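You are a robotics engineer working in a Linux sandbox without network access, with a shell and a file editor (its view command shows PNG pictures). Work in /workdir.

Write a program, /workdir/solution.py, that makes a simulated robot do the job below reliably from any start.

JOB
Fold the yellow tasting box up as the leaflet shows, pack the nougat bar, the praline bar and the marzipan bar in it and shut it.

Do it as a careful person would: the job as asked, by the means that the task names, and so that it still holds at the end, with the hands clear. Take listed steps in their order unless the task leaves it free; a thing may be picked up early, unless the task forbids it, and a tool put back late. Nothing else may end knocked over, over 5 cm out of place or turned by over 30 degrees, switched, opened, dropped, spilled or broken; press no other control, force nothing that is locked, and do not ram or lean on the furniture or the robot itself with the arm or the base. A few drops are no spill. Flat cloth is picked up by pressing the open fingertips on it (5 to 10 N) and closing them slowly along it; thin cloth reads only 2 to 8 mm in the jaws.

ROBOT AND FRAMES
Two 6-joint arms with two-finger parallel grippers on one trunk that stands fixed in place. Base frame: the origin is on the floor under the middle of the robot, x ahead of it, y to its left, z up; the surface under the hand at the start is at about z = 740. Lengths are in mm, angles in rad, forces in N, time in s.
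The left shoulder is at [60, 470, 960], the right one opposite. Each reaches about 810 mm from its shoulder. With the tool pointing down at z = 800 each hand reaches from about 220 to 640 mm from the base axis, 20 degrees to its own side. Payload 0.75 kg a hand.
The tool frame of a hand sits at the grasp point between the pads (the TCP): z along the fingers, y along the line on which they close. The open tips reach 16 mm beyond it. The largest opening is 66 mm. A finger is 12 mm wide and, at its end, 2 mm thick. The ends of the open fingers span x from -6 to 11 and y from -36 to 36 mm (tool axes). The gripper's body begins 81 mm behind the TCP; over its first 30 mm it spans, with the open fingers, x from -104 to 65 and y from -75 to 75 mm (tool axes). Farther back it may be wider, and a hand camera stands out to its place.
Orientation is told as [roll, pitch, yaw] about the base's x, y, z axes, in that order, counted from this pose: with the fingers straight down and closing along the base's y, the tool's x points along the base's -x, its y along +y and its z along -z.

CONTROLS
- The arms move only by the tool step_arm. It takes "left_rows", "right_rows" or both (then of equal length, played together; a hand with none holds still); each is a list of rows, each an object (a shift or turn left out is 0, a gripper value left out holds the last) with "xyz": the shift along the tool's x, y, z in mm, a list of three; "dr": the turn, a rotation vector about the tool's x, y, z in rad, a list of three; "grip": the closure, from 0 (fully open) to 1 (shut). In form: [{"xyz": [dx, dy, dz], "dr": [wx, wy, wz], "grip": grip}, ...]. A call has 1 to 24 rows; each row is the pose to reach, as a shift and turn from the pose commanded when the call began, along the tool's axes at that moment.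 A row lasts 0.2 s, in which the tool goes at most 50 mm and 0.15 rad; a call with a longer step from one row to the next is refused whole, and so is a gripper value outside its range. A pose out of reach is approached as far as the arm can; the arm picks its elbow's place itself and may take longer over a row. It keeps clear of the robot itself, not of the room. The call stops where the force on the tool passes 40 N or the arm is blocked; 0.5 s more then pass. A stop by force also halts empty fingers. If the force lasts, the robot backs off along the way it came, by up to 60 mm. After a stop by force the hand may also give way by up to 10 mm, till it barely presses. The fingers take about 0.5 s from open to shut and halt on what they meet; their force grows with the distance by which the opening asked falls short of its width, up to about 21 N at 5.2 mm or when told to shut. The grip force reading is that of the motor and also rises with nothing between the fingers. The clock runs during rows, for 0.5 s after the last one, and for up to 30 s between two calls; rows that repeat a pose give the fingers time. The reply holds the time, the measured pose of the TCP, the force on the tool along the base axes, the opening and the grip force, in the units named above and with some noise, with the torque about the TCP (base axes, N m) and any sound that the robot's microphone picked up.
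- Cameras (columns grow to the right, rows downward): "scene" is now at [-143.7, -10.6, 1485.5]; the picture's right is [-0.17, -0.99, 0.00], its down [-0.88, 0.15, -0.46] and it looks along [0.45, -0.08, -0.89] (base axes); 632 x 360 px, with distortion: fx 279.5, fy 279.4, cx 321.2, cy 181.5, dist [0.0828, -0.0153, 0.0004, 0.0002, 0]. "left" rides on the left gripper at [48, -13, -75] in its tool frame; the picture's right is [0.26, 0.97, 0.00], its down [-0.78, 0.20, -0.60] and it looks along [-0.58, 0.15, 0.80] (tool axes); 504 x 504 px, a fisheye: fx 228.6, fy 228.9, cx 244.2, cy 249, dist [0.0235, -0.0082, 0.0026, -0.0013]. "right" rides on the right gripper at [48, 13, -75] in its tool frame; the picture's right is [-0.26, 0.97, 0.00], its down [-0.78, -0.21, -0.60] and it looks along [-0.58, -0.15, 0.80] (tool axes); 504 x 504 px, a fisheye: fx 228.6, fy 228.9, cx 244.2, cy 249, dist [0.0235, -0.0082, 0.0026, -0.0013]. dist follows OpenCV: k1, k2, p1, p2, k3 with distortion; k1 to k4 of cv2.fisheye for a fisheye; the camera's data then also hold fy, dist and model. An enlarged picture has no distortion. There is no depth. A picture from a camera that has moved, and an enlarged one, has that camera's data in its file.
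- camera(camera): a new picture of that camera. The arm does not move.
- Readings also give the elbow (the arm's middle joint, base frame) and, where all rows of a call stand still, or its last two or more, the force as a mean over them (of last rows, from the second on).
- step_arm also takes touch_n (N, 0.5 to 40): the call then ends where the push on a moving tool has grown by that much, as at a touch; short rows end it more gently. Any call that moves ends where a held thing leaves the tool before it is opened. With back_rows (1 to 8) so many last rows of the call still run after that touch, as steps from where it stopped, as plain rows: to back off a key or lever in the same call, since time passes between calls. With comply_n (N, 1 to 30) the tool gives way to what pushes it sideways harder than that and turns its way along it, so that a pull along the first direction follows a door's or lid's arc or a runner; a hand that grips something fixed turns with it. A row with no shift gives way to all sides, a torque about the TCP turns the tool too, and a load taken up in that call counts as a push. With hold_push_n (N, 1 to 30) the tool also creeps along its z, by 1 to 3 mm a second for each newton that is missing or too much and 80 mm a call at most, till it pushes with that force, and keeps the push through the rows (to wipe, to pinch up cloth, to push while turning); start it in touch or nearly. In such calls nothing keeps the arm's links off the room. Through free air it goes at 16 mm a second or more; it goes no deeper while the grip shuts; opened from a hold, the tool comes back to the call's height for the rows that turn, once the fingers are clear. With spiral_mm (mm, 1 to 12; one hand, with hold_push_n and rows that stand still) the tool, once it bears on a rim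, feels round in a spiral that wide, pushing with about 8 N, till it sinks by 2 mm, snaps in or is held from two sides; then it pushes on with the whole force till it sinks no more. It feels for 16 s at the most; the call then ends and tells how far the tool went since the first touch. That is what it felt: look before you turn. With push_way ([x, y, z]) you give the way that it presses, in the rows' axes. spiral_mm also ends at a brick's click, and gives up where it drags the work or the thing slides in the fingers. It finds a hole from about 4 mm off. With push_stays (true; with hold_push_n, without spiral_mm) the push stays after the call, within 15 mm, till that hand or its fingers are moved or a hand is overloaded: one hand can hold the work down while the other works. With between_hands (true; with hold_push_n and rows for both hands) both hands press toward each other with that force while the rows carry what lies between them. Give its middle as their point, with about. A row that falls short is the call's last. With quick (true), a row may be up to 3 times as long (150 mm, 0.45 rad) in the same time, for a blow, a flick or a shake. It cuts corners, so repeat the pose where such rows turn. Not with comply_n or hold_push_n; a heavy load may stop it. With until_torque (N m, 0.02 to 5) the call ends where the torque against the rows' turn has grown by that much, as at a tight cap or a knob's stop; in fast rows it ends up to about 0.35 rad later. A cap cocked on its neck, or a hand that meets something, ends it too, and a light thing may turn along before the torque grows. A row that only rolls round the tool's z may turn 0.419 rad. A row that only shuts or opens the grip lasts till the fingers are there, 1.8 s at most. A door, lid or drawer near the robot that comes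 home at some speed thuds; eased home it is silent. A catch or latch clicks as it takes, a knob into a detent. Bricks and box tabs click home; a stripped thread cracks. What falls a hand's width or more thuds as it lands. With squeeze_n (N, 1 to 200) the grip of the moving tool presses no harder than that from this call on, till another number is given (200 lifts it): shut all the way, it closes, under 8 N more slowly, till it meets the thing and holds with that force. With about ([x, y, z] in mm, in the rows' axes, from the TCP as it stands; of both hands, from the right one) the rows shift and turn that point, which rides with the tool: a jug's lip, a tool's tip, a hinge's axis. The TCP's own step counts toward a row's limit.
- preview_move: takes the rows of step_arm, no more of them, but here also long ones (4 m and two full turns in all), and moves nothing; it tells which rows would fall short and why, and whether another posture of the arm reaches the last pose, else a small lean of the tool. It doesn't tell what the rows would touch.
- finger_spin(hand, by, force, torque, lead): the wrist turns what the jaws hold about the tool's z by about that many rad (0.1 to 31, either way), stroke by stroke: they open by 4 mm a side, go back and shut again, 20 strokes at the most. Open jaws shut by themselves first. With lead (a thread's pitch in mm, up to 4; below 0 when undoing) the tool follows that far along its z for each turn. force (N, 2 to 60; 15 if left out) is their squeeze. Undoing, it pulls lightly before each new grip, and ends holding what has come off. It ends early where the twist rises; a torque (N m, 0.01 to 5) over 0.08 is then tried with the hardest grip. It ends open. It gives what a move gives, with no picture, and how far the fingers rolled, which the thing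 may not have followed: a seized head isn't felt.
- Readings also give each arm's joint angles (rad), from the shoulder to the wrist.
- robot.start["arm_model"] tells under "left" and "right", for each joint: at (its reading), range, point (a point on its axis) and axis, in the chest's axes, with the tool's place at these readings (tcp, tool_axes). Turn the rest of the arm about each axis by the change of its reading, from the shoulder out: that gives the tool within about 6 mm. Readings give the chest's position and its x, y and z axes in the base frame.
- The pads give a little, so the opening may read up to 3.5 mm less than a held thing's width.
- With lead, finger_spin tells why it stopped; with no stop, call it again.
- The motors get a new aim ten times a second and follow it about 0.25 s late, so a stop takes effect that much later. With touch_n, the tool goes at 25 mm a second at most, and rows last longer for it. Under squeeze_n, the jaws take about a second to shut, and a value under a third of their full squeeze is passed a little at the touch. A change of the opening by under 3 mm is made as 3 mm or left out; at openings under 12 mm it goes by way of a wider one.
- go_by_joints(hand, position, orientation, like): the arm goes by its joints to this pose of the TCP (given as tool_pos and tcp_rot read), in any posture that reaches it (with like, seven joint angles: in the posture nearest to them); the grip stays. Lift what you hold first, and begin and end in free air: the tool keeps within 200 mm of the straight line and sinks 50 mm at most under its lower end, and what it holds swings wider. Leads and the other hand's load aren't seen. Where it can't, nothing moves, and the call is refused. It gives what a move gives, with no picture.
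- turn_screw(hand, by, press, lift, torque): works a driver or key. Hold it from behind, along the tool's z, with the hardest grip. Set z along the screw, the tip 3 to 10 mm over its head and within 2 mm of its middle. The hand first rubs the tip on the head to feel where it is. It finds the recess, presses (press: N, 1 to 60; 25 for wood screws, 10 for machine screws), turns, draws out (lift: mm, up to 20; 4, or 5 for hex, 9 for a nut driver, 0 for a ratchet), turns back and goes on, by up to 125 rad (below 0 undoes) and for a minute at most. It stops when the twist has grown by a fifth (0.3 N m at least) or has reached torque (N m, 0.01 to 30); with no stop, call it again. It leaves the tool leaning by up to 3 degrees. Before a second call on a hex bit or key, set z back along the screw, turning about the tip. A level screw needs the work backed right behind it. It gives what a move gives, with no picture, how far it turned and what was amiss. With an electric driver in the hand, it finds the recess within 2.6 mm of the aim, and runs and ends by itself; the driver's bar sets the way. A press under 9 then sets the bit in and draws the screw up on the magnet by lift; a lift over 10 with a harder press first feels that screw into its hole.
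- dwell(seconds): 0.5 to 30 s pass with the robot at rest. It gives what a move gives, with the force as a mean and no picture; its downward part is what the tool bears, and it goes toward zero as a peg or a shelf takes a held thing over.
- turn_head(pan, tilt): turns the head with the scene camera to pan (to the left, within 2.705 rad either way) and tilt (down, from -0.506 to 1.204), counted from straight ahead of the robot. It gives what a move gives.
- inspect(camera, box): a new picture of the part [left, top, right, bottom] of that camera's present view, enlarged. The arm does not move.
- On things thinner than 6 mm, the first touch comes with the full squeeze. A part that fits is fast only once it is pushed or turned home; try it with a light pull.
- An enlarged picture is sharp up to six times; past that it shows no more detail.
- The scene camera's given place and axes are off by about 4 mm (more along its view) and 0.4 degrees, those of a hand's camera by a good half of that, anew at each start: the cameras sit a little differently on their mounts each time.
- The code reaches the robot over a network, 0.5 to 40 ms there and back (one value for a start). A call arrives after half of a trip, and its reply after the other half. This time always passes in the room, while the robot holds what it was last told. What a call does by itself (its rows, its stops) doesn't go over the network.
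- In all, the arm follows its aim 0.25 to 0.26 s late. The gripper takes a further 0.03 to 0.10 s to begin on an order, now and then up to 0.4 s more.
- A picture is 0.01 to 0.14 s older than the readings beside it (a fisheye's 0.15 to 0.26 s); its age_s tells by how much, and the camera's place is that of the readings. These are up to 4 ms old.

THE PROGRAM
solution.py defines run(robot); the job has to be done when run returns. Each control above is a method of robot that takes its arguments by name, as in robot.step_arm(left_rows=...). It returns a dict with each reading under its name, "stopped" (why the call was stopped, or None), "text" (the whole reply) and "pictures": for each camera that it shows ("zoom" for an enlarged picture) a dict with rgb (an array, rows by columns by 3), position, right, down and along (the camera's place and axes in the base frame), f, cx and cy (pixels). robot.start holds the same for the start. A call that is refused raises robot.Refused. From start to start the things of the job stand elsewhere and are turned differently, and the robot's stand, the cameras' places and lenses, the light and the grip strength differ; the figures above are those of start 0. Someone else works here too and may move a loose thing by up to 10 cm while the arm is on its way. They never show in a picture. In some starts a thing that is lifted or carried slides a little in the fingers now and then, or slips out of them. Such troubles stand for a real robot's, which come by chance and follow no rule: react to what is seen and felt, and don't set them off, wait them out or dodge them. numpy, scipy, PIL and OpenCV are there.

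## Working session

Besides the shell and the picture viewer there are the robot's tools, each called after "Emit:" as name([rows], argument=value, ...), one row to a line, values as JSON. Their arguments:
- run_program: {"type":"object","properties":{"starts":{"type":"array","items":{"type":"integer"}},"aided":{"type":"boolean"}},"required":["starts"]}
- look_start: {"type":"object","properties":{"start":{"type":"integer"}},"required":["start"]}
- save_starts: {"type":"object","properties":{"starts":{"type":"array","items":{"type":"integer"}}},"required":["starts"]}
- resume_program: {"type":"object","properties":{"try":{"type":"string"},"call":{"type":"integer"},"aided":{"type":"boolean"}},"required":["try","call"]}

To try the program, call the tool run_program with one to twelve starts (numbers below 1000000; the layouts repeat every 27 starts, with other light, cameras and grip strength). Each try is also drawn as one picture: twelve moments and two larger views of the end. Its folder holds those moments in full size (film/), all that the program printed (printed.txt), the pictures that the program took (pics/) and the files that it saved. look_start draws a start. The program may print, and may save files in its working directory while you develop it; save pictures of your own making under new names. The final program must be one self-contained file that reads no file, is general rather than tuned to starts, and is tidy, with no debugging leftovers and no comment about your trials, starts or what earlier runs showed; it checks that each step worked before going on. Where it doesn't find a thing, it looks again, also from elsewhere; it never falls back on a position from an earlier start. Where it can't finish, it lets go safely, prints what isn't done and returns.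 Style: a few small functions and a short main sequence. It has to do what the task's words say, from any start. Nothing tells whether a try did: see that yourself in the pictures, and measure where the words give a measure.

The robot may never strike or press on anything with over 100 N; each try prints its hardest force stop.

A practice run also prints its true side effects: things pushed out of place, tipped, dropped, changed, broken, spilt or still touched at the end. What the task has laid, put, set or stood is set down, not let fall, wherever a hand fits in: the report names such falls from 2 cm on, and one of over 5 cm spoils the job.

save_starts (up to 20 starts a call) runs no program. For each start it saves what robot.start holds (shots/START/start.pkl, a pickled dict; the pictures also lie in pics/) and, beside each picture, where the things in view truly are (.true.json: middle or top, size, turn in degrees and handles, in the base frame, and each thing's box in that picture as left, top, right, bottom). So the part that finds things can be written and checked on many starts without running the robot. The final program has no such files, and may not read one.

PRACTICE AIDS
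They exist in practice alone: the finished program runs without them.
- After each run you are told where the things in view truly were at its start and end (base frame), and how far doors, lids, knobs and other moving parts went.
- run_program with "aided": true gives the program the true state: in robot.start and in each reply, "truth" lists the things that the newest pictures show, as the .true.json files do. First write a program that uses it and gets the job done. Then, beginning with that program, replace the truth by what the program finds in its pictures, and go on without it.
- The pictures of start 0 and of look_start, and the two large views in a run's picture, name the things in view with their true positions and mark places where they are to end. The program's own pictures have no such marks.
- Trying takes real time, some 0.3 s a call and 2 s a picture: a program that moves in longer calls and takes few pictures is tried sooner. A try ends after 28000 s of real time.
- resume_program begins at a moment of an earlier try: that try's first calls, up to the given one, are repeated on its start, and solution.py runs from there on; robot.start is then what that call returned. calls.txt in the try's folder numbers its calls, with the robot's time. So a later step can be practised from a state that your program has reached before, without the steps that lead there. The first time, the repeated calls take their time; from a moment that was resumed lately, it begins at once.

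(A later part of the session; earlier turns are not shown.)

```bash
cd /workdir && cat src/f_fold.py
```

```text
# ---------------------------------------------------------------- handling the box

def park(*arms):
    """Lifts the hands together and takes them out of the scene camera's way."""
    rig = arms[0].rig
    for _ in range(3):
        heights = np.array([arm.aim()[2, 3] - TABLE for arm in arms])
        lifts = np.clip(200 - heights, 0, max(0, 90 - heights.min()))
        rig.play({arm: arm.line([arm.aim(), shift(lift * Z) @ arm.aim()], 120) for arm, lift in zip(arms, lifts)})
        if max(arm.lag() for arm in arms) < 25:
            break
        for arm in arms:
            arm.take_readings()
    rig.play({arm: arm.swing(hand_pose([300, -400 * arm.side, 980], -Z, Y)) for arm in arms})
    for arm in arms:
        if arm.unsure:
            arm.set_command()


def approach(arm, pose, gap):
    arm.travel(pose, gap, rest=1)
    look(arm)


def offset(box, goal):
    """How far the box is from a pose, in mm and in degrees."""
    return np.linalg.norm(goal[:2, 3] - box.pose[:2, 3]), np.degrees(rotvec(goal @ inv(box.pose))[2])


def shove(rig, goal):
    """Slides the flat blank to a pose under the fingertips of both hands, turning it 65 degrees at most."""
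    box, arms = rig.box, (rig.left, rig.right)
    step = apply(goal, MIDDLE) - apply(box.pose, MIDDLE)
    angle = np.clip(offset(box, goal)[1], -65, 65) * (np.linalg.norm(step) < 80)
    ways = [box.pose] + [shift(step) @ box.pose @ spin(Z, a, MIDDLE) for a in np.linspace(0, angle, 5)]
    spots = np.mgrid[-65:66:13, -85:196:20, 2:3].reshape(3, -1).T
    points, tracks = np.array([apply(way, spots) for way in ways]), {}
    for arm in arms:
        stretch = np.linalg.norm(points[..., :2] - [280, -550 * arm.side], axis=2)
        best = (stretch + 2 * np.maximum(abs(points[..., 0] - 390) - 80, 0)).max(0).argmin()
        tracks[arm] = [hand_pose(point, lean(23, 90 * arm.side), Y) for point in points[:, best]]
        approach(arm, shift(0, 0, 55) @ tracks[arm][0], 0)
        tracks[arm][0][:3, 3] = apply(box.pose, spots[best])
    rig.play({arm: arm.line([poses[0], poses[0]], forces=[0 * Z, -11 * Z]) for arm, poses in tracks.items()})
    for i in range(1, len(ways)):
        steps = {arm: poses[i][:3, 3] - poses[i - 1][:3, 3] for arm, poses in tracks.items()}
        count = int(max(np.linalg.norm(step) for step in steps.values()) / 14) + 1
        paths = {}
        for arm, poses in tracks.items():
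            force = 2.5 * steps[arm] / (np.linalg.norm(steps[arm]) + 2) - 11 * Z
            paths[arm] = [arm.line([between(poses[i - 1], poses[i], (k + 1) / count)], forces=force)[-1] for k in range(count)]
        rig.play(paths)
    box.pose = ways[-1]


def hold(arm, x, y, tilt=30, force=17, heading=None, across=-X):
    """Presses the box onto the table with the shut fingertips."""
    at = arm.rig.box.hands(lean(tilt, 90 + 90 * arm.side if heading is None else heading), across)
    approach(arm, at(x, y, 65), 0)
    arm.move(at(x, y, 12), at(x, y, 2))
    arm.press(-force * Z)


class Finger:
    """The outer finger of an open hand, placed by its tip's distance out from a crease and its height."""

    def __init__(self, arm, name, tilt=48, along=0):
        point, axis = crease(name)
        self.arm, self.box, self.tilt = arm, arm.rig.box, tilt
        self.origin, self.out = point * [1, 1, 0] + along * axis, np.cross(Z, axis)
        self.flip = -1 if self.out[0] > 0.5 else 1

    def part(self, gap=66):
        return (gap / 2 + 0.5) * self.flip * Y

    def at(self, distance, height, gap=66):
        along = -self.vector(90 - self.tilt)
        return self.box.hands(along, self.flip * self.out, self.part(gap))(self.origin + distance * self.out + height * Z)

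    def place(self):
        """The tip's distance and height as they are."""
        tip = apply(inv(self.box.pose) @ self.arm.pose(), self.part()) - self.origin
        return tip @ self.out, tip[2]

    def vector(self, degrees):
        return np.cos(np.radians(degrees)) * self.out + np.sin(np.radians(degrees)) * Z

    def behind(self, degrees, radius, gap=66):
        """The pose in which the tip touches the back of a panel that is folded so far."""
        point = radius * self.vector(degrees) + CARD / 2 * (Z + self.vector(degrees - 90))
        return self.at(point @ self.out, point[2], gap)

    def move(self, poses, forces=((0, 0, 0),), speed=50):
        """Goes through the poses, pushing with forces that are given in the box's frame."""
        self.arm.move(*poses, forces=[self.box.way(force) for force in forces], part=self.part(), speed=speed)

    def land(self, distance):
        """Comes down close over the table and looks."""
        self.arm.travel(self.at(distance + 3, 55), 66)
        self.arm.move(self.at(distance, 13), rest=1)
        look(self.arm)

    def slide_under(self, start, end):
        self.move([self.at(start, 2), self.at(end, 2)])
        self.arm.settle()

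    def pry(self, edge, lever, angles):
        """Lifts flat card by the tip's friction on its edge, round a hinge that is `lever` away."""
        self.land(edge + 10)
        self.move([self.at(edge + 6.5, 1)])
        self.move([self.at(edge + 5, -3), self.at(edge, -3)], [-2 * Z, -2 * Z - 3 * self.out], 25)
        self.move([self.at(edge, 5)], [-3 * self.out], 6)
        require(self.place()[0] < edge + 4, "the finger has not reached the card")
        arc = [(lever - 1) * self.vector(a) for a in angles]
        self.move([self.at(edge - lever + p @ self.out, 1 + p[2]) for p in arc],
                  [0.7 * self.vector(a + 90) - 3 * self.vector(a) for a in angles], 60)

    def sweep(self, top, radius, seconds):
        """Bends the panel that lies on the finger to `top` degrees and holds it there, so that it keeps a bend."""
        for force in 4, 7, 10, 13:
            self.move([self.at(radius - 4, 15)], [force * Z])
            if self.place()[1] > 11:
                break
        self.arm.track([self.at(radius - 4, 14, gap) for gap in (52, 38, 24)], 3 * Z, (52, 38, 24))
        self.arm.track([self.behind(a, radius, 24) for a in [*range(55, top - 8, 15), top, top]])
        self.arm.rig.call("dwell", seconds=seconds)
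        self.arm.move(self.at(-5, radius + 5, 24), self.at(12, 44, 24), self.at(40, 62, 24))


# ---------------------------------------------------------------- folding

# Where the box stands for the steps: with its lid away from the robot, or to the left.
MID, NEAR, ACROSS = on_table(395, 0, -90), on_table(365, 0, -90), on_table(385, -55)
FRONT_FREE = 424  # from this x on, a hand fits between the robot and the flat front wall
# While the jaws roll the front wall: the inner fingertip's y and z in the box's frame, its push along both, the opening.
ROLL = np.array([(-78, 58, 0, 0, 36), (-60, 61, 1, 0, 36), (-47, 56, 1.5, -1.5, 36), (-39, 46, 1, -3, 36),
                 (-36, 37, 0, -5, 35), (-37, 29, -0.5, -5, 33), (-38, 21, -0.5, -4, 30), (-38, 12, 0, -3, 29)])
# The angles of the back wall, the lid and the hand, and how far up the lid it pushes.
CLOSING = [(50, 18, 50, 70), (75, 20, 50, 65), (88, 32, 45, 60), (90, 50, 36, 57), (90, 60, 29, 56), (90, 66, 28, 60)]


def fold_side(rig, arm):
    """Folds up the side by that arm. The flat blank is first tipped up, which lets the fingers under."""
    other, name = rig.other(arm), arm.name + " side"
    finger = Finger(arm, name)
    if rig.box.angles[other.name + " side"] < 40:
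        hold(other, -103 * arm.side, 0, 18, 13)
        lifter = Finger(arm, name, 18)
        lifter.pry(37, 200, [*range(4, 52, 6), 52, *range(46, 12, -6)])
        lifter.move([lifter.at(55, 55)])
        arm.travel(finger.at(55, 55))
        finger.move([finger.at(50, 10)], speed=80)
        finger.slide_under(48, 24)
        at = rig.box.hands(lean(25, 90 - 90 * arm.side), -X)
        other.rise(35)
        other.move(at(-38 * arm.side, 20, 35), at(-38 * arm.side, 20, 2))
        other.press(-17 * Z)
        rig.box.angles.update({name: 9, other.name + " side": 15})
        look(arm, 8)
    else:
        hold(other, -38 * arm.side, 20)
        finger.land(50)
        finger.slide_under(48, 24)
    finger.sweep(141, 27, 15)


def fold_ear(rig, arm, end):
    """Pinches an ear from above and twists it far in; end is -1 at the front and 1 at the back."""
    box, name = rig.box, f"{arm.name} {'front' if end < 0 else 'back'} ear"

    def at(angle, flip, height=99):
        point = [arm.side * height, end * (92 - 0.21 * (height - 99)), CARD / 2]
        return (box.frames()[arm.name + " side"] @ spin(crease(name)[1], angle, crease(name)[0])
                @ hand_pose(point, [-arm.side, 0.21 * end, 0], flip * Z))

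    hold(rig.other(arm), -38 * arm.side, -20 * end)
    flip = max((1, -1), key=lambda f: min(leeway(solve(arm.side, at(a, f))) for a in range(0, 165, 5)))
    approach(arm, at(box.angles[name], flip, 140), 30)
    arm.move(at(box.angles[name], flip))
    arm.jaws(0, squeeze_n=200)
    box.angles[arm.name + " side"] = 86
    arm.move(*[at(a, flip) for a in np.linspace(box.angles[name], 165, 9)[1:]], speed=100, rest=10)
    box.angles[arm.name + " side"] = 90
    arm.move(*[at(a, flip) for a in np.linspace(165, 88, 5)[1:]], speed=100)
    arm.jaws(20)
    arm.move(at(88, flip, 150))
    box.angles[arm.name + " side"] = 83


def drag(arm, x):
    """Slides the box to a distance from the robot, under the fingertips that hold it down."""
    box = arm.rig.box
    for _ in range(3):
        step, start = x - box.pose[0, 3], arm.pose()
        if abs(step) > 4:
            arm.move(shift(step * X) @ arm.aim(), forces=2.5 * np.sign(step) * X - 13 * Z, speed=40)
            arm.press(-17 * Z)
            box.pose = shift(*(arm.pose() - start)[:2, 3], 0) @ box.pose


def pry_front(rig):
    """Pries up the inner wall's edge. Each try moves the box on a little, as the table's edge may be in the way."""
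    hold(rig.left, -38, 22)
    drag(rig.left, max(FRONT_FREE, rig.box.pose[0, 3] + 9))
    finger = Finger(rig.right, "front wall", 20, 12)
    finger.pry(78, 78, (9, 18, 27, 36))
    finger.move([finger.at(84, 58)])


def raise_front(rig):
    """Gets under the front wall and bends it up."""
    hold(rig.left, -38, 22)
    drag(rig.left, max(FRONT_FREE, rig.box.pose[0, 3]))
    finger = Finger(rig.right, "front wall", 20, 12)
    finger.land(85)
    finger.slide_under(82, 72)
    finger.tilt = 33
    arc = ((8, 55), (16, 38), (35, 29), (55, 27), (75, 27), (97, 27))
    finger.move([finger.behind(*step) for step in arc],
                [2.2 * finger.vector(a + 90) - np.cos(np.radians(a)) * finger.out for a, _ in arc])
    rig.call("dwell", seconds=1)
    finger.move([finger.at(20, 25), finger.at(62, 22)], speed=80)
    rig.box.angles["wall top"] = 7


def bend_inner_wall(rig):
    """Pinches the inner wall and bends it inward; unbent, its crease is too stiff to be rolled."""
    box, right = rig.box, rig.right
    wall, inner = box.angles["front wall"], box.angles["front wall"] + box.angles["wall top"]

    def at(wall, inner, reach=6):
        point = [45, -61.5, CARD / 2] + 37 * lean(90 + wall, -90) + reach * lean(90 + inner, -90)
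        return box.hands(lean(90 - max(inner, 65), 90) - 0.36 * X, -Y)(point)

    hold(rig.left, -38, 22)
    approach(right, box.hands(-Z - 0.36 * X, -Y)(45, -75, 95), 40)
    right.move(shift(20 * Z) @ at(wall, inner, 65), at(wall, inner, 60), at(wall, inner))
    right.settle()
    right.jaws(0, squeeze_n=200)
    require(1 < right.gap() < 6, "the inner wall is not in the hand")
    right.move(at(45, 85), at(40, 105), at(36, 124), forces=[-5 * Z, -8 * Z, -8 * Z], speed=50, rest=10)
    right.move(at(48, 100))
    right.jaws(30)
    right.move(at(48, 100, 60))
    box.angles["front wall"] = 46


def hold_front(arm, x=0, y=-49, heading=90):
    """Lays the broad side of the shut fingers on the front wall, with the tips beyond it."""
    at = arm.rig.box.hands(lean(62, heading), -lean(90, heading))
    approach(arm, at([x, y, 80] - 30 * lean(90, heading)), 0)
    arm.move(at(x, y, 52), at(x, y, 42))
    arm.settle()


def roll_front(rig):
    """Rolls the inner wall over the ears between the jaws, and keeps it pinched."""
    box, right, at = rig.box, rig.right, rig.box.hands(-Z - 0.2 * X, -Y)
    hold(rig.left, -38, 22)
    approach(right, at(45, -75, 95), 36)
    if box.angles["front wall"] < 75:
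        right.move(at(45, -128, 95), at(45, -125, 58))
        right.track([at(45, y - gap / 2, z) for y, z, _, _, gap in ROLL], [box.way(0, *f) for f in ROLL[:, 2:4]], ROLL[:, 4])
    else:
        right.move(at(45, -54, 60), at(45, -54, 12))
    for _ in range(3):
        right.move(at(45, -54, 9), at(45, -57, 9), gaps=[22, 0], rest=6)
        if right.gap() < 10.5:
            break
    require(6 < right.gap() < 18, "the inner wall has not come down")
    box.angles.update({"front wall": 89, "wall top": 70, "inner wall": 110, "left side": 88, "right side": 88,
                       "left front ear": 90, "right front ear": 90})


def lock_front(rig):
    """While the right hand pinches the rolled wall, the left presses on it till its tabs click."""
    box, left, clicks = rig.box, rig.left, rig.clicks
    roll_front(rig)
    left.move(left.aim(), left.aim() @ shift(-70 * Z), shift(0, 90, 20) @ left.aim() @ shift(-70 * Z), speed=120)
    left.travel(box.hands(lean(62, 12), -X)(-170, -70, 85))
    hold_front(left, -52, -45, 12)
    for force, squeeze in (10, 8), (14, 8), (2, 200), (14, 200), (18, 4):
        rig.right.jaws(0, squeeze_n=squeeze)
        left.press(box.way(0, force / 12, -force))
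        if rig.clicks > clicks:
            break
    require(rig.clicks > clicks, "the tabs have not clicked")
    rig.right.jaws(36, squeeze_n=200)
    box.angles.update({"front wall": 90, "wall top": 84, "inner wall": 96})


def take_front(rig):
    """Pinches the locked front wall with the right hand; gives the hand's pose in the box's frame."""
    grip = hand_pose([0, -58, 17], -Z, -Y)
    approach(rig.right, shift(0, 0, 70) @ rig.box.pose @ grip, 36)
    rig.right.move(rig.box.pose @ grip)
    rig.right.jaws(0, rows=6, squeeze_n=8)
    return grip


def slide_tray(rig, goal):
    grip = take_front(rig)
    rig.right.move(*[shift(Z) @ between(rig.box.pose, goal, t) @ grip for t in np.linspace(0, 1, 6)], speed=60)
    rig.right.settle()
    rig.box.pose = goal
    rig.right.jaws(30, squeeze_n=200)


def start_back(rig):
    """Tips the tray to get a finger under the lid, and lifts the lid so that it stays off the table."""
    box, right = rig.box, rig.right
    grip = take_front(rig)
    finger = Finger(rig.left, "left lid wing")
    finger.land(57)
    held = right.aim()
    right.move(box.pose @ spin(X, 10, -63 * Y) @ inv(box.pose) @ held)
    finger.slide_under(52, 10)
    right.move(held)
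    right.jaws(30, squeeze_n=200)
    right.rise(80)
    hold(right, 10, 10, 28)
    arc = [shift(box.way(95 * (lean(90 + a, 90) - Y))) @ finger.at(12, 1) for a in (10, 20, 30, 40, 50)]
    rig.left.move(*arc, rest=10)
    rig.left.move(*arc[::-1], finger.at(60, 15))


def bend_on_lid(rig, arm, name, top, spot, heading):
    """Bends a wing or the flap, while the other hand presses the lid down beside it."""
    finger = Finger(arm, name)
    finger.land(54)
    finger.move([finger.at(12, 13), finger.at(12, 4)])
    arm.settle()
    hold(rig.other(arm), *spot, 35, 14, heading, lean(90, heading) * (1 if heading > 135 else -1))
    rig.box.lid_down, rig.box.angles[name] = True, max(rig.box.angles[name], 24)
    look(arm, 10)
    finger.move([finger.at(14, 1)], [-Z])
    finger.sweep(top, 23, 5)


def on_lid(wall, lid, reach=85, off=0):
    """A point on the lid's outer face and the way to push there, both in the box's frame."""
    shape = Box(np.eye(4))
    shape.angles.update({"back wall": wall, "lid": lid})
    frame = shape.frames()["lid"]
    return apply(frame, [0, 99.7 + reach, -off]), frame[:3, 2]


def get_behind_lid(rig, gap):
    """Holds the tray down by its front wall and brings the left hand behind the lid."""
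    hold_front(rig.right)
    rig.right.press(rig.box.way(0, 4, -14))
    approach(rig.left, rig.box.hands(lean(50, -90), Y)(0, 270, 110), gap)


def raise_back(rig):
    """Pushes the back wall upright by the lid."""
    box, left, at = rig.box, rig.left, rig.box.hands(lean(50, -90), Y)
    points, ways = zip(*[on_lid(*angles) for angles in ((30, 0), (45, 5), (60, 10), (75, 15), (88, 30), (90, 42))])
    get_behind_lid(rig, 0)
    left.move(at(0, 250, 30), at(0, 195, 25))
    left.move(*[at(p) for p in points], forces=[2 * box.way(w) for w in ways], speed=70, rest=5)
    left.move(*[at(p) for p in points[:1:-1]], at(on_lid(45, 10, off=35)[0]), at(0, 230, 150))
    box.angles.update({"back wall": 45, "lid": 19})


def shut_lid(rig):
    """The left hand brings the lid over and backs the box; the right guides the flap in behind the front wall."""
    box, left, right = rig.box, rig.left, rig.right
    guide = box.hands(lean(24, 90), Y, 1.7 * Y)

    def pusher(wall, lid, tilt, reach, off=0):
        return box.hands(lean(tilt, -90), Y, -33 * Y)(on_lid(wall, lid, reach, off)[0])

    def push(steps, wall, lid):
        left.move(*[pusher(*step) for step in steps], part=-33 * Y, speed=60, rest=1,
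                  forces=[2.5 * box.way(on_lid(*step[:2])[1]) for step in steps])
        box.angles.update({"back wall": wall, "lid": lid})

    get_behind_lid(rig, 66)
    left.move(pusher(40, 10, 50, 70, 15))
    push(CLOSING[:3], 80, 43)
    look(left)
    push(CLOSING[3:], 90, 67)
    right.move(right.aim(), shift(10 * Z) @ right.aim() @ shift(-40 * Z), shift(box.way(0, -95, 80)) @ right.aim())
    right.travel(guide(0, -150, 90))
    right.move(guide(0, -92, 47), rest=1)
    look(right)
    right.track([guide(0, y, 47) for y in (-80, -62, -53, -47, -46)], [box.way(0, f, 0) for f in (0, 1, 2, 2, 2)])
    start = left.aim()
    left.move(shift(-16 * Z) @ start, forces=box.way(0, -3, -6), speed=30)
    right.move(guide(0, -60, 49), speed=8)
    right.move(guide(0, -90, 70))
    left.move(shift(-21 * Z) @ start, forces=box.way(0, -1, -7), rest=10)
    box.angles.update({"back wall": 88, "lid": 93, "lid flap": 86})
```

```bash
cd /workdir && cat src/g_bars.py src/h_main.py; cat dev.py; cat mk.sh; cat e.py
```

```text
# ---------------------------------------------------------------- the bars

def locate_bar(rig, name):
    """Looks for a bar with the scene camera, then closer, then with the hands' cameras."""
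    for y, half in (0, 640), (0, 250), (-350, 330), (350, 330):
        bar = find_bar(scene_view(rig, (450, y, TABLE), half), name)
        if bar is not None:
            return bar
    for arm in rig.right, rig.left:
        for y in 400, 150:
            arm.travel(hand_pose([440, -y * arm.side, 950], -Z, Y), 66, rest=1)
            bar = find_bar(hand_view(arm), name, rise=3)
            park(arm)
            if bar is not None:
                return bar
    raise Trouble(f"the {name} bar is not found")


def plan_carry(rig, bar, goals):
    """The arm, grip and goal with which a bar is carried most upright, or None."""
    leans = [(pitch, roll) for pitch in (0, -12, 12, -24, 24, -36, 36, -48, 48) for roll in (0, -8, 8, -16, 16)]
    for pitch, roll in sorted(leans, key=lambda a: abs(a[0]) + 2.5 * abs(a[1])):
        plans = []
        for arm in rig.left, rig.right:
            for goal in goals if bar[1, 3] * arm.side < 60 else ():
                for flip in 1, -1:
                    grip = shift(11 * Z) @ spin(X, pitch) @ spin(Y, roll) @ hand_pose(0 * Z, -Z, flip * X)
                    poses = [bar, shift(75 * Z) @ bar, goal] + [shift(45 * Z) @ between(bar, goal, t / 9) for t in range(10)]
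                    joints = np.array([solve(arm.side, pose @ grip) for pose in poses])
                    if leeway(joints) > 0.08:
                        plans.append((np.abs(joints[:, 5]).max() + np.ptp(joints[:, 5]), arm, grip, goal))
        if plans:
            return min(plans, key=lambda plan: plan[0])[1:]
    return None


def holding(arm):
    return 28 < arm.gap() < 42


def pick(arm, name, bar, grip):
    """Takes a bar gently and lifts it a little; gives the pose in which it lay."""
    arm.travel(shift(75 * Z) @ bar @ grip, 66)
    for height in 75, 30:
        arm.move(shift(height * Z) @ bar @ grip, rest=1)
        seen = find_bar(hand_view(arm), name, bar[:2, 3], 30, rise=20)
        require(seen is not None and abs(seen[:3, 0] @ bar[:3, 0]) > 0.95, f"the {name} bar has been moved")
        bar = seen if seen[:3, 0] @ bar[:3, 0] > 0 else seen @ spin(Z, 180)
    arm.move(bar @ grip, speed=50)
    arm.settle()
    arm.jaws(0, rows=8, squeeze_n=5)
    require(holding(arm), f"the {name} bar is not in the hand")
    arm.move(shift(26 * Z) @ bar @ grip, speed=50)
    return bar


def put_down(arm, pose):
    arm.move(pose, speed=40, rest=1)
    arm.jaws(42, squeeze_n=200)
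    arm.rise()


def put_aside(rig, name, bar, spot):
    plan = plan_carry(rig, bar, [spot @ spin(Z, yaw) for yaw in range(0, 360, 30)])
    require(plan, f"the {name} bar is out of reach")
    arm, grip, goal = plan
    goal = shift(0, 0, pick(arm, name, bar, grip)[2, 3] - TABLE) @ goal @ grip
    arm.move(shift(26 * Z) @ goal)
    put_down(arm, goal)


def put_in(rig, name, bar, slot):
    """Carries a bar low to the box's side, over the wall and into its place; a far one is first brought nearer."""
    box = rig.box
    plan = plan_carry(rig, bar, [box.pose @ shift(slot, 3, CARD) @ spin(Z, yaw) for yaw in (0, 180)])
    if not plan:
        near = apply(box.pose, [170 * np.sign(slot or -bar[1, 3]), 0, 0])
        return put_aside(rig, name, bar, free_spot(scene_view(rig), near))
    arm, grip, goal = plan
    place = inv(box.pose) @ goal @ grip
    beside = shift(135 * arm.side - slot, 0, 0) @ place
    pick(arm, name, bar, grip)
    arm.move(box.pose @ shift(23 * Z) @ beside, rest=1)
    try:
        look(arm)
        require(holding(arm), f"the {name} bar has slipped out")
    except Trouble:
        put_down(arm, shift(-26 * Z) @ arm.aim())
        raise
    arm.move(box.pose @ shift(44 * Z) @ beside)
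    arm.settle()
    arm.move(box.pose @ shift(44 * Z) @ place, box.pose @ shift(22 * Z) @ place)
    arm.settle()
    put_down(arm, box.pose @ place)


def packed(box, bar):
    return (np.abs(apply(inv(box.pose) @ bar, BAR)[:, :2] - [0, 3]) < [72, 48]).all()


# ---------------------------------------------------------------- the job

def find_box(rig):
    for arm in rig.arms:
        picture = rig.robot.start["pictures"][arm.name]
        arm.mount = find_mount(picture, inv(arm.read_pose()) @ camera_pose(picture), arm.gap())[0]
    park(*rig.arms)
    rig.play({arm: arm.swing(hand_pose([400, -140 * arm.side, 900], lean(20, 90 * arm.side), Y)) for arm in rig.arms})
    rig.feel_friction()
    park(*rig.arms)
    rig.call("turn_head", pan=0, tilt=0.9)
    rig.scene = rig.call("camera", camera="scene")["pictures"]["scene"]
    rig.box = Box(on_table(450, 0))
    search_box(scene_view(rig), rig.box)
    survey(rig)


def let_go(rig):
    """Eases off, opens the jaws that may hold something and draws the hands back along their fingers."""
    for arm in rig.arms:
        with suppress(Trouble):
            arm.move(arm.pose())
            arm.jaws(66 * (arm.gap() > 1.5), squeeze_n=200)
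    for arm in rig.arms:
        with suppress(Trouble):
            arm.move(shift(15 * Z) @ arm.aim() @ shift(-30 * Z))


def attempt(rig, action, *arguments):
    """Runs an action, takes the hands away and tells whether it ran to its end."""
    try:
        action(rig, *arguments)
        return True
    except Trouble as why:
        print(f"{action.__name__}: {why}")
        let_go(rig)
        return False
    finally:
        rig.box.lid_down = False
        park(*rig.arms)


def set_out(rig, goal, action):
    """Brings the box to a pose on the table."""
    for _ in range(7):
        distance, angle = offset(rig.box, goal)
        if distance < 10 and abs(angle) < 4:
            return
        attempt(rig, action, goal)
        survey(rig)
    raise Trouble("the box cannot be brought into place")


def fold(rig, name, least, action, *arguments):
    """Repeats an action until it has run through and a crease stays folded by at least so many degrees."""
    for _ in range(4):
        finished = attempt(rig, action, *arguments)
        survey(rig, name)
        if finished and rig.box.angles[name] >= least:
            return
    raise Trouble(f"the {name} does not stay folded")


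def clear_table(rig):
    """Puts aside the bars that lie where the box will be worked on."""
    for name in WRAPPERS:
        for _ in range(5):
            bar = locate_bar(rig, name)
            if not in_the_way(*apply(bar, BAR).T[:2]).any():
                break
            attempt(rig, put_aside, name, bar, free_spot(scene_view(rig), bar[:3, 3], in_the_way))
        else:
            raise Trouble(f"the {name} bar cannot be put aside")


def pack(rig):
    bars = {name: locate_bar(rig, name) for name in WRAPPERS}
    slots = dict(zip(sorted(bars, key=lambda name: bars[name][1, 3]), (45, 0, -45)))
    for name, bar in bars.items():
        for _ in range(6):
            attempt(rig, put_in, name, bar, slots[name])
            survey(rig)
            bar = locate_bar(rig, name)
            if packed(rig.box, bar):
                break
        else:
            raise Trouble(f"the {name} bar is not in the box")


def lay_out(rig):
    clear_table(rig)
    set_out(rig, MID, shove)
    clear_table(rig)


def fold_sides(rig):
    for arm in rig.right, rig.left:
        fold(rig, arm.name + " side", 76, fold_side, arm)


def fold_ears(rig):
    for arm in rig.left, rig.right:
        for end, name in (-1, "front"), (1, "back"):
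            fold(rig, f"{arm.name} {name} ear", 75, fold_ear, arm, end)


def fold_front(rig):
    fold(rig, "wall top", 10, pry_front)
    fold(rig, "front wall", 35, raise_front)
    fold(rig, "wall top", 28, bend_inner_wall)
    fold(rig, "front wall", 82, lock_front)


def fold_wings(rig):
    clear_table(rig)
    set_out(rig, NEAR, slide_tray)
    fold(rig, "back wall", 9, start_back)
    fold(rig, "left lid wing", 82, bend_on_lid, rig.left, "left lid wing", 155, (30, 156), 180)
    fold(rig, "right lid wing", 82, bend_on_lid, rig.right, "right lid wing", 155, (20, 156), 30)


def fold_back(rig):
    clear_table(rig)
    set_out(rig, ACROSS, slide_tray)
    fold(rig, "lid flap", 40, bend_on_lid, rig.left, "lid flap", 95, (0, 162), 90)
    fold(rig, "back wall", 35, raise_back)


def fill(rig):
    set_out(rig, NEAR, slide_tray)
    pack(rig)


def shut(rig):
    set_out(rig, ACROSS, slide_tray)
    fold(rig, "lid", 85, shut_lid)


STEPS = find_box, lay_out, fold_sides, fold_ears, fold_front, fold_wings, fold_back, fill, shut


def run(robot):
    rig = Rig(robot)
    for number, step in enumerate(STEPS):
        try:
            step(rig)
        except Trouble as why:
            let_go(rig)
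            with suppress(Trouble):
                park(*rig.arms)
            print(f"Stopped: {why}. Not done: {', '.join(s.__name__.replace('_', ' ') for s in STEPS[number:])}.")
            return
    print("The box is folded, packed and shut.")

# ---------------------------------------------------------------- DEV ONLY
import pickle, copy, time, traceback
np.set_printoptions(precision=1,suppress=True,linewidth=200)
_L=open('log.txt','w'); _S={}; _N=[0]; _T0=time.time()
def log(*a): _L.write(f'#{_N[0]} '+' '.join(str(x) for x in a)+'\n'); _L.flush()
_call=Rig.call
def _c(self,control,**k):
    r=_call(self,control,**k); _N[0]+=1
    if r.get('pictures'): self.picsum=int(list(r['pictures'].values())[0]['rgb'].sum())
    if control=='dwell' and 'truth' in self.robot.start: _keep(self); peek(self)
    if 'truth' in r and r.get('pictures'): self.truth=r['truth']
    for l in r['text'].split('\n'):
        if any(w in l for w in('sound','heard','short','click','clear')): log('TXT',l)
    _keep(self)
    return r
Rig.call=_c
def _keep(rig):
    st={k:v for k,v in rig.__dict__.items() if k not in('robot','left','right','arms','reply','view')}
    if 'scene' in st: st['scene']={k:v for k,v in st['scene'].items() if k!='rgb'}
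    if isinstance(st.get('box'),Box): st['box']=dict(st['box'].__dict__)
    _S[_N[0]]=copy.deepcopy((st,[{k:v for k,v in a.__dict__.items() if k!='rig'} for a in(rig.left,rig.right)],{k:v for k,v in rig.reply.items() if k not in('pictures','truth')}))
def mark(rig,tag=''):
    _keep(rig); log('MARK',tag,'t',rig.reply['time_s'],'real',int(time.time()-_T0))
def resume(robot,run,n):
    import glob
    st,arms,reply=pickle.load(open(glob.glob(f'/workdir/runs/{run}*/state.pkl')[0],'rb'))[n]
    rig=Rig.__new__(Rig); rig.__dict__.update(st); rig.robot=robot; rig.reply=reply; _N[0]=n
    if isinstance(st.get('box'),dict): rig.box=Box.__new__(Box); rig.box.lid_down=False; rig.box.__dict__.update(st['box'])
    for nm,d in zip(('left','right'),arms):
        a=Arm.__new__(Arm); a.__dict__.update(d); a.rig=rig; setattr(rig,nm,a); a.__dict__.setdefault('strain',np.zeros(6)); a.__dict__.setdefault('opening',a.gap())
        if 'unsure' not in d: a.unsure=True; a.friction=FRICTION.copy()
    rig.arms=rig.left,rig.right
    return rig
def truth(rig,tag=''):
    T=getattr(rig,'truth',None) or rig.robot.start.get('truth')
    if T is None: return
    if isinstance(T,dict): T=T['things']
    o=[];A={}
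    for t in T:
        n=t['name'].replace('yellow tasting box','').strip()
        if n=='': o.append(f"{t['centre'][0]:.0f},{t['centre'][1]:.0f},{t['yaw']:.0f}"+(f" tilt {t['tilt']}" if t['tilt'] else '')); A['box']=t
        elif 'now' in t:
            A[n]=t['now']
            if abs(t['now'])>1.5: o.append(f"{short(n)}={t['now']:.0f}")
    log('  TRUE',tag,' '.join(o)); return A
def show(arm,B,tag='',part=(0,0,0)):
    log(tag,arm.name,'at',apply(inv(B)@arm.pose(),part),'aim',apply(inv(B)@arm.aim(),part),'gap',arm.gap())
def zoom(rig,p,w=70):
    if not hasattr(rig,'P'): rig.P={k:v for k,v in rig.call('camera',camera='scene')['pictures']['scene'].items() if k!='rgb'}
    P=rig.P; d=np.array(p)-P['position']; z=d@P['along']
    u,v=P['cx']+P['f']*(d@P['right'])/z, P['cy']+P['f']*(d@P['down'])/z
    return rig.call('inspect',camera='scene',box=[u-w,v-w*.57,u+w,v+w*.57])['pictures']['zoom']
_run=run
def run(robot):
    try: experiment(robot)
    except Exception: log('EXC',[(f.name,f.lineno) for f in traceback.extract_tb(__import__('sys').exc_info()[2])][1:],repr(__import__('sys').exc_info()[1])[:300])
    pickle.dump(_S,open('state.pkl','wb'))

def short(n): return {'right side':'RS','left side':'LS','lid':'lid','lid flap':'flap'}.get(n) or ''.join(w[0] for w in n.split()).upper()
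def state(box): return f"{box.pose[0,3]:.0f},{box.pose[1,3]:.0f},{np.degrees(np.arctan2(box.pose[1,0],box.pose[0,0])):.0f} "+' '.join(f'{short(k)}={v:.0f}' for k,v in box.angles.items() if abs(v)>3)
def overlay(view,m):
    im=view.picture['rgb'].copy()
    for p,g in zip(m.pixels,m.good): cv2.circle(im,tuple(int(round(v)) for v in p),1,(0,0,255) if g else (255,0,0),-1)
    cv2.imwrite(f'v{_N[0]:03d}.jpg',im[:,:,::-1])
def adopt(rig):
    A=truth(rig)
    for k,v in A.items():
        if k in rig.box.angles: rig.box.angles[k]=v

def tbars(rig):
    T=rig.truth; T=T['things'] if isinstance(T,dict) else T
    return ' '.join(f"{t['name'][:3]}({t['centre'][0]:.0f},{t['centre'][1]:.0f},{t['centre'][2]:.0f},{t['yaw']:.0f}{',tilt%d'%t['tilt'] if t['tilt'] else ''})" for t in T if 'bar' in t['name'])
def diff(rig):
    T=getattr(rig,'truth',None)
    if T is None: return state(rig.box)
    T=T['things'] if isinstance(T,dict) else T; o=[]; box=rig.box
    for t in T:
        n=t['name'].replace('yellow tasting box','').strip()
        if n=='': o.append(f"{t['centre'][0]:.0f},{t['centre'][1]:.0f},{t['yaw']:.0f}"+(f" tilt{t['tilt']}" if t['tilt'] else '')+f" d({box.pose[0,3]-t['centre'][0]:.0f},{box.pose[1,3]-t['centre'][1]:.0f},{(np.degrees(np.arctan2(box.pose[1,0],box.pose[0,0]))-t['yaw']+180)%360-180:.0f})")
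        elif 'now' in t and n in box.angles:
            a,b=t['now'],box.angles[n]; last=_last.get(n,0)
            if abs(a-b)>6: o.append(f"{short(n)}={a:.0f}/{b:.0f}")
            elif abs(a-last)>3: o.append(f"{short(n)}={a:.0f}")
            else: continue
            _last[n]=a
    return ' '.join(o)
_last={}; _q=[]
_agrees=agrees
def agrees(view,box):
    a,b=view.misfit(box); _q.append(round(a/max(b,1),2)); _q.append(view)
    if a>0.12*b: pickle.dump((view.picture,view.pose,dict(box.__dict__)),open(f'bad{_N[0]}.pkl','wb'))
    return _agrees(view,box)
def _flush(rig,tag):
    r=[x for x in _q[::2]]; v=_q[-1] if _q else None; _q.clear()
    if v is not None:
        try:
            m=v.match(rig.box,3); m.good=m.found&(np.abs(m.misses)<1.5); overlay(v,m)
        except Trouble: pass
    log(tag,*r,diff(rig)); _keep(rig)
_look=look
def look(arm,*a,**k):
    p=arm.pose(); _keep(arm.rig); _S[-_N[0]-1]=_S[_N[0]]
    try: _look(arm,*a,**k)
    finally: _flush(arm.rig,f' look {arm.name[0]} {(arm.pose()-p)[:3,3].round().astype(int).tolist()}'.replace(', ',','))
_survey=survey
def survey(rig,*a):
    try: _survey(rig,*a)
    finally: _flush(rig,' survey')
_attempt=attempt
FAILS=[2]
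def attempt(rig,action,*a):
    assert FAILS[0]>0,'too many failures'
    log(action.__name__,*[getattr(x,'name',x) for x in a if not isinstance(x,np.ndarray)]); _near[0]=(999,''); ok=_attempt(rig,action,*a)
    if _near[0][0]<15: log('  peek NEAR',*_near[0])
    FAILS[0]-=not ok
    return ok
_print=print
def print(*a): log('PRINT',*a,[(f.name,f.lineno) for f in traceback.extract_tb(__import__('sys').exc_info()[2])][1:4])
_locate=locate_bar
def locate_bar(rig,name):
    b=_locate(rig,name)
    if name=='nougat' or hasattr(rig,'verbose'): log(' bar',name,b[:2,3].round(),tbars(rig) if hasattr(rig,'truth') else '')
    return b
def peek(rig,tag=''):
    rig.call('camera',camera='scene'); log('  peek',tag,diff(rig))
def steps(rig,a,b):
    for i in range(a,b): STEPS[i](rig); mark(rig,f'after {i} {STEPS[i].__name__}')
def where_from(robot,*runs):
    import glob
    for r in runs:
        for f in glob.glob(f'/workdir/runs/{r}*/state.pkl'):
            for n,(st,arms,reply) in pickle.load(open(f,'rb')).items():
                if reply['time_s']==robot.start['time_s'] and np.allclose(reply['left_tool_pos'],robot.start['left_tool_pos'],atol=.3): best=(f.split('/')[3],n)
    return resume(robot,*best)

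def tip(arm,part=(0,0,0)): return str(apply(inv(arm.rig.box.pose)@arm.pose(),part).round().astype(int).tolist()).replace(' ','')
_hold=hold
def hold(arm,*a,**k): _hold(arm,*a,**k); log('  held',a[:2],tip(arm))
def ftip(f):
    p=apply(inv(f.box.pose)@f.arm.pose(),f.part(f.arm.gap()))-f.origin; q=apply(inv(f.box.pose)@f.arm.aim(),f.part(f.arm.opening))-f.origin
    return f'({p@f.out:.0f},{p[2]:.0f}) aim ({q@f.out:.0f},{q[2]:.0f})'
VERB=[0]
_fm=Finger.move
def _fmove(self,*a,**k):
    _fm(self,*a,**k)
    if VERB[0]: log('   f',ftip(self))
Finger.move=_fmove

def _boxes(g):
    b=[((-20,-75,-126),(20,75,-90)),((20,-30,-125),(65,30,-85)),((-107,-25,-130),(-20,25,-97)),((-122,-25,-172),(-20,25,-130)),((-30,-35,-240),(30,35,-126))]
    for w,t,z0,z1 in (9,6,-20,0),(17,15,-45,-20),(26,24,-90,-45):
        b+=[((-w,g/2,z0),(w,g/2+t,z1)),((-w,-g/2-t,z0),(w,-g/2,z1))]
    return np.array(b,float)
_G=np.mgrid[0:1:5j,0:1:7j,0:1:3j].reshape(3,-1).T
def clearance(a,ga,b,gb):
    best=(999,'')
    for (p,gp),(q,gq),fl in ((a,ga),(b,gb),1),((b,gb),(a,ga),-1):
        A,B=_boxes(gp),_boxes(gq); P=apply(inv(q)@p,A[:,None,0]+_G*(A[:,None,1]-A[:,None,0]))
        d=np.maximum(B[:,0]-P[:,:,None],P[:,:,None]-B[:,1]); d=(np.linalg.norm(np.maximum(d,0),axis=-1)+np.minimum(d.max(-1),0)).min(1)
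        i,j=np.unravel_index(d.argmin(),d.shape); N=['rail','cam','dummy','dummy2','wrist']+['finger']*6
        best=min(best,(int(d.min()),'-'.join([N[i],N[j]][::fl])))
    return best
_play=Rig.play; _near=[(999,'')]
def _p(self,paths,*a,**k):
    for i in range(0,max(len(p) for p in paths.values())+1,2):
        v=[]
        for arm in self.arms:
            q,_,g=paths[arm][min(i,len(paths[arm])-1)] if arm in paths else (arm.goal,0,arm.opening)
            v+=[links(arm.side,q+arm.error)[-1],g]
        if np.linalg.norm(v[0][:3,3]-v[2][:3,3])<320: _near[0]=min(_near[0],(*clearance(*v),_N[0]))
    _play(self,paths,*a,**k)
Rig.play=_p
#!/bin/sh
cd /workdir; cat src/*.py dev.py $EXTRA e.py > solution.py; python3 chk.py
def experiment(robot):
    VERB[0]=1; FAILS[0]=7; steps(Rig(robot),0,9)
```

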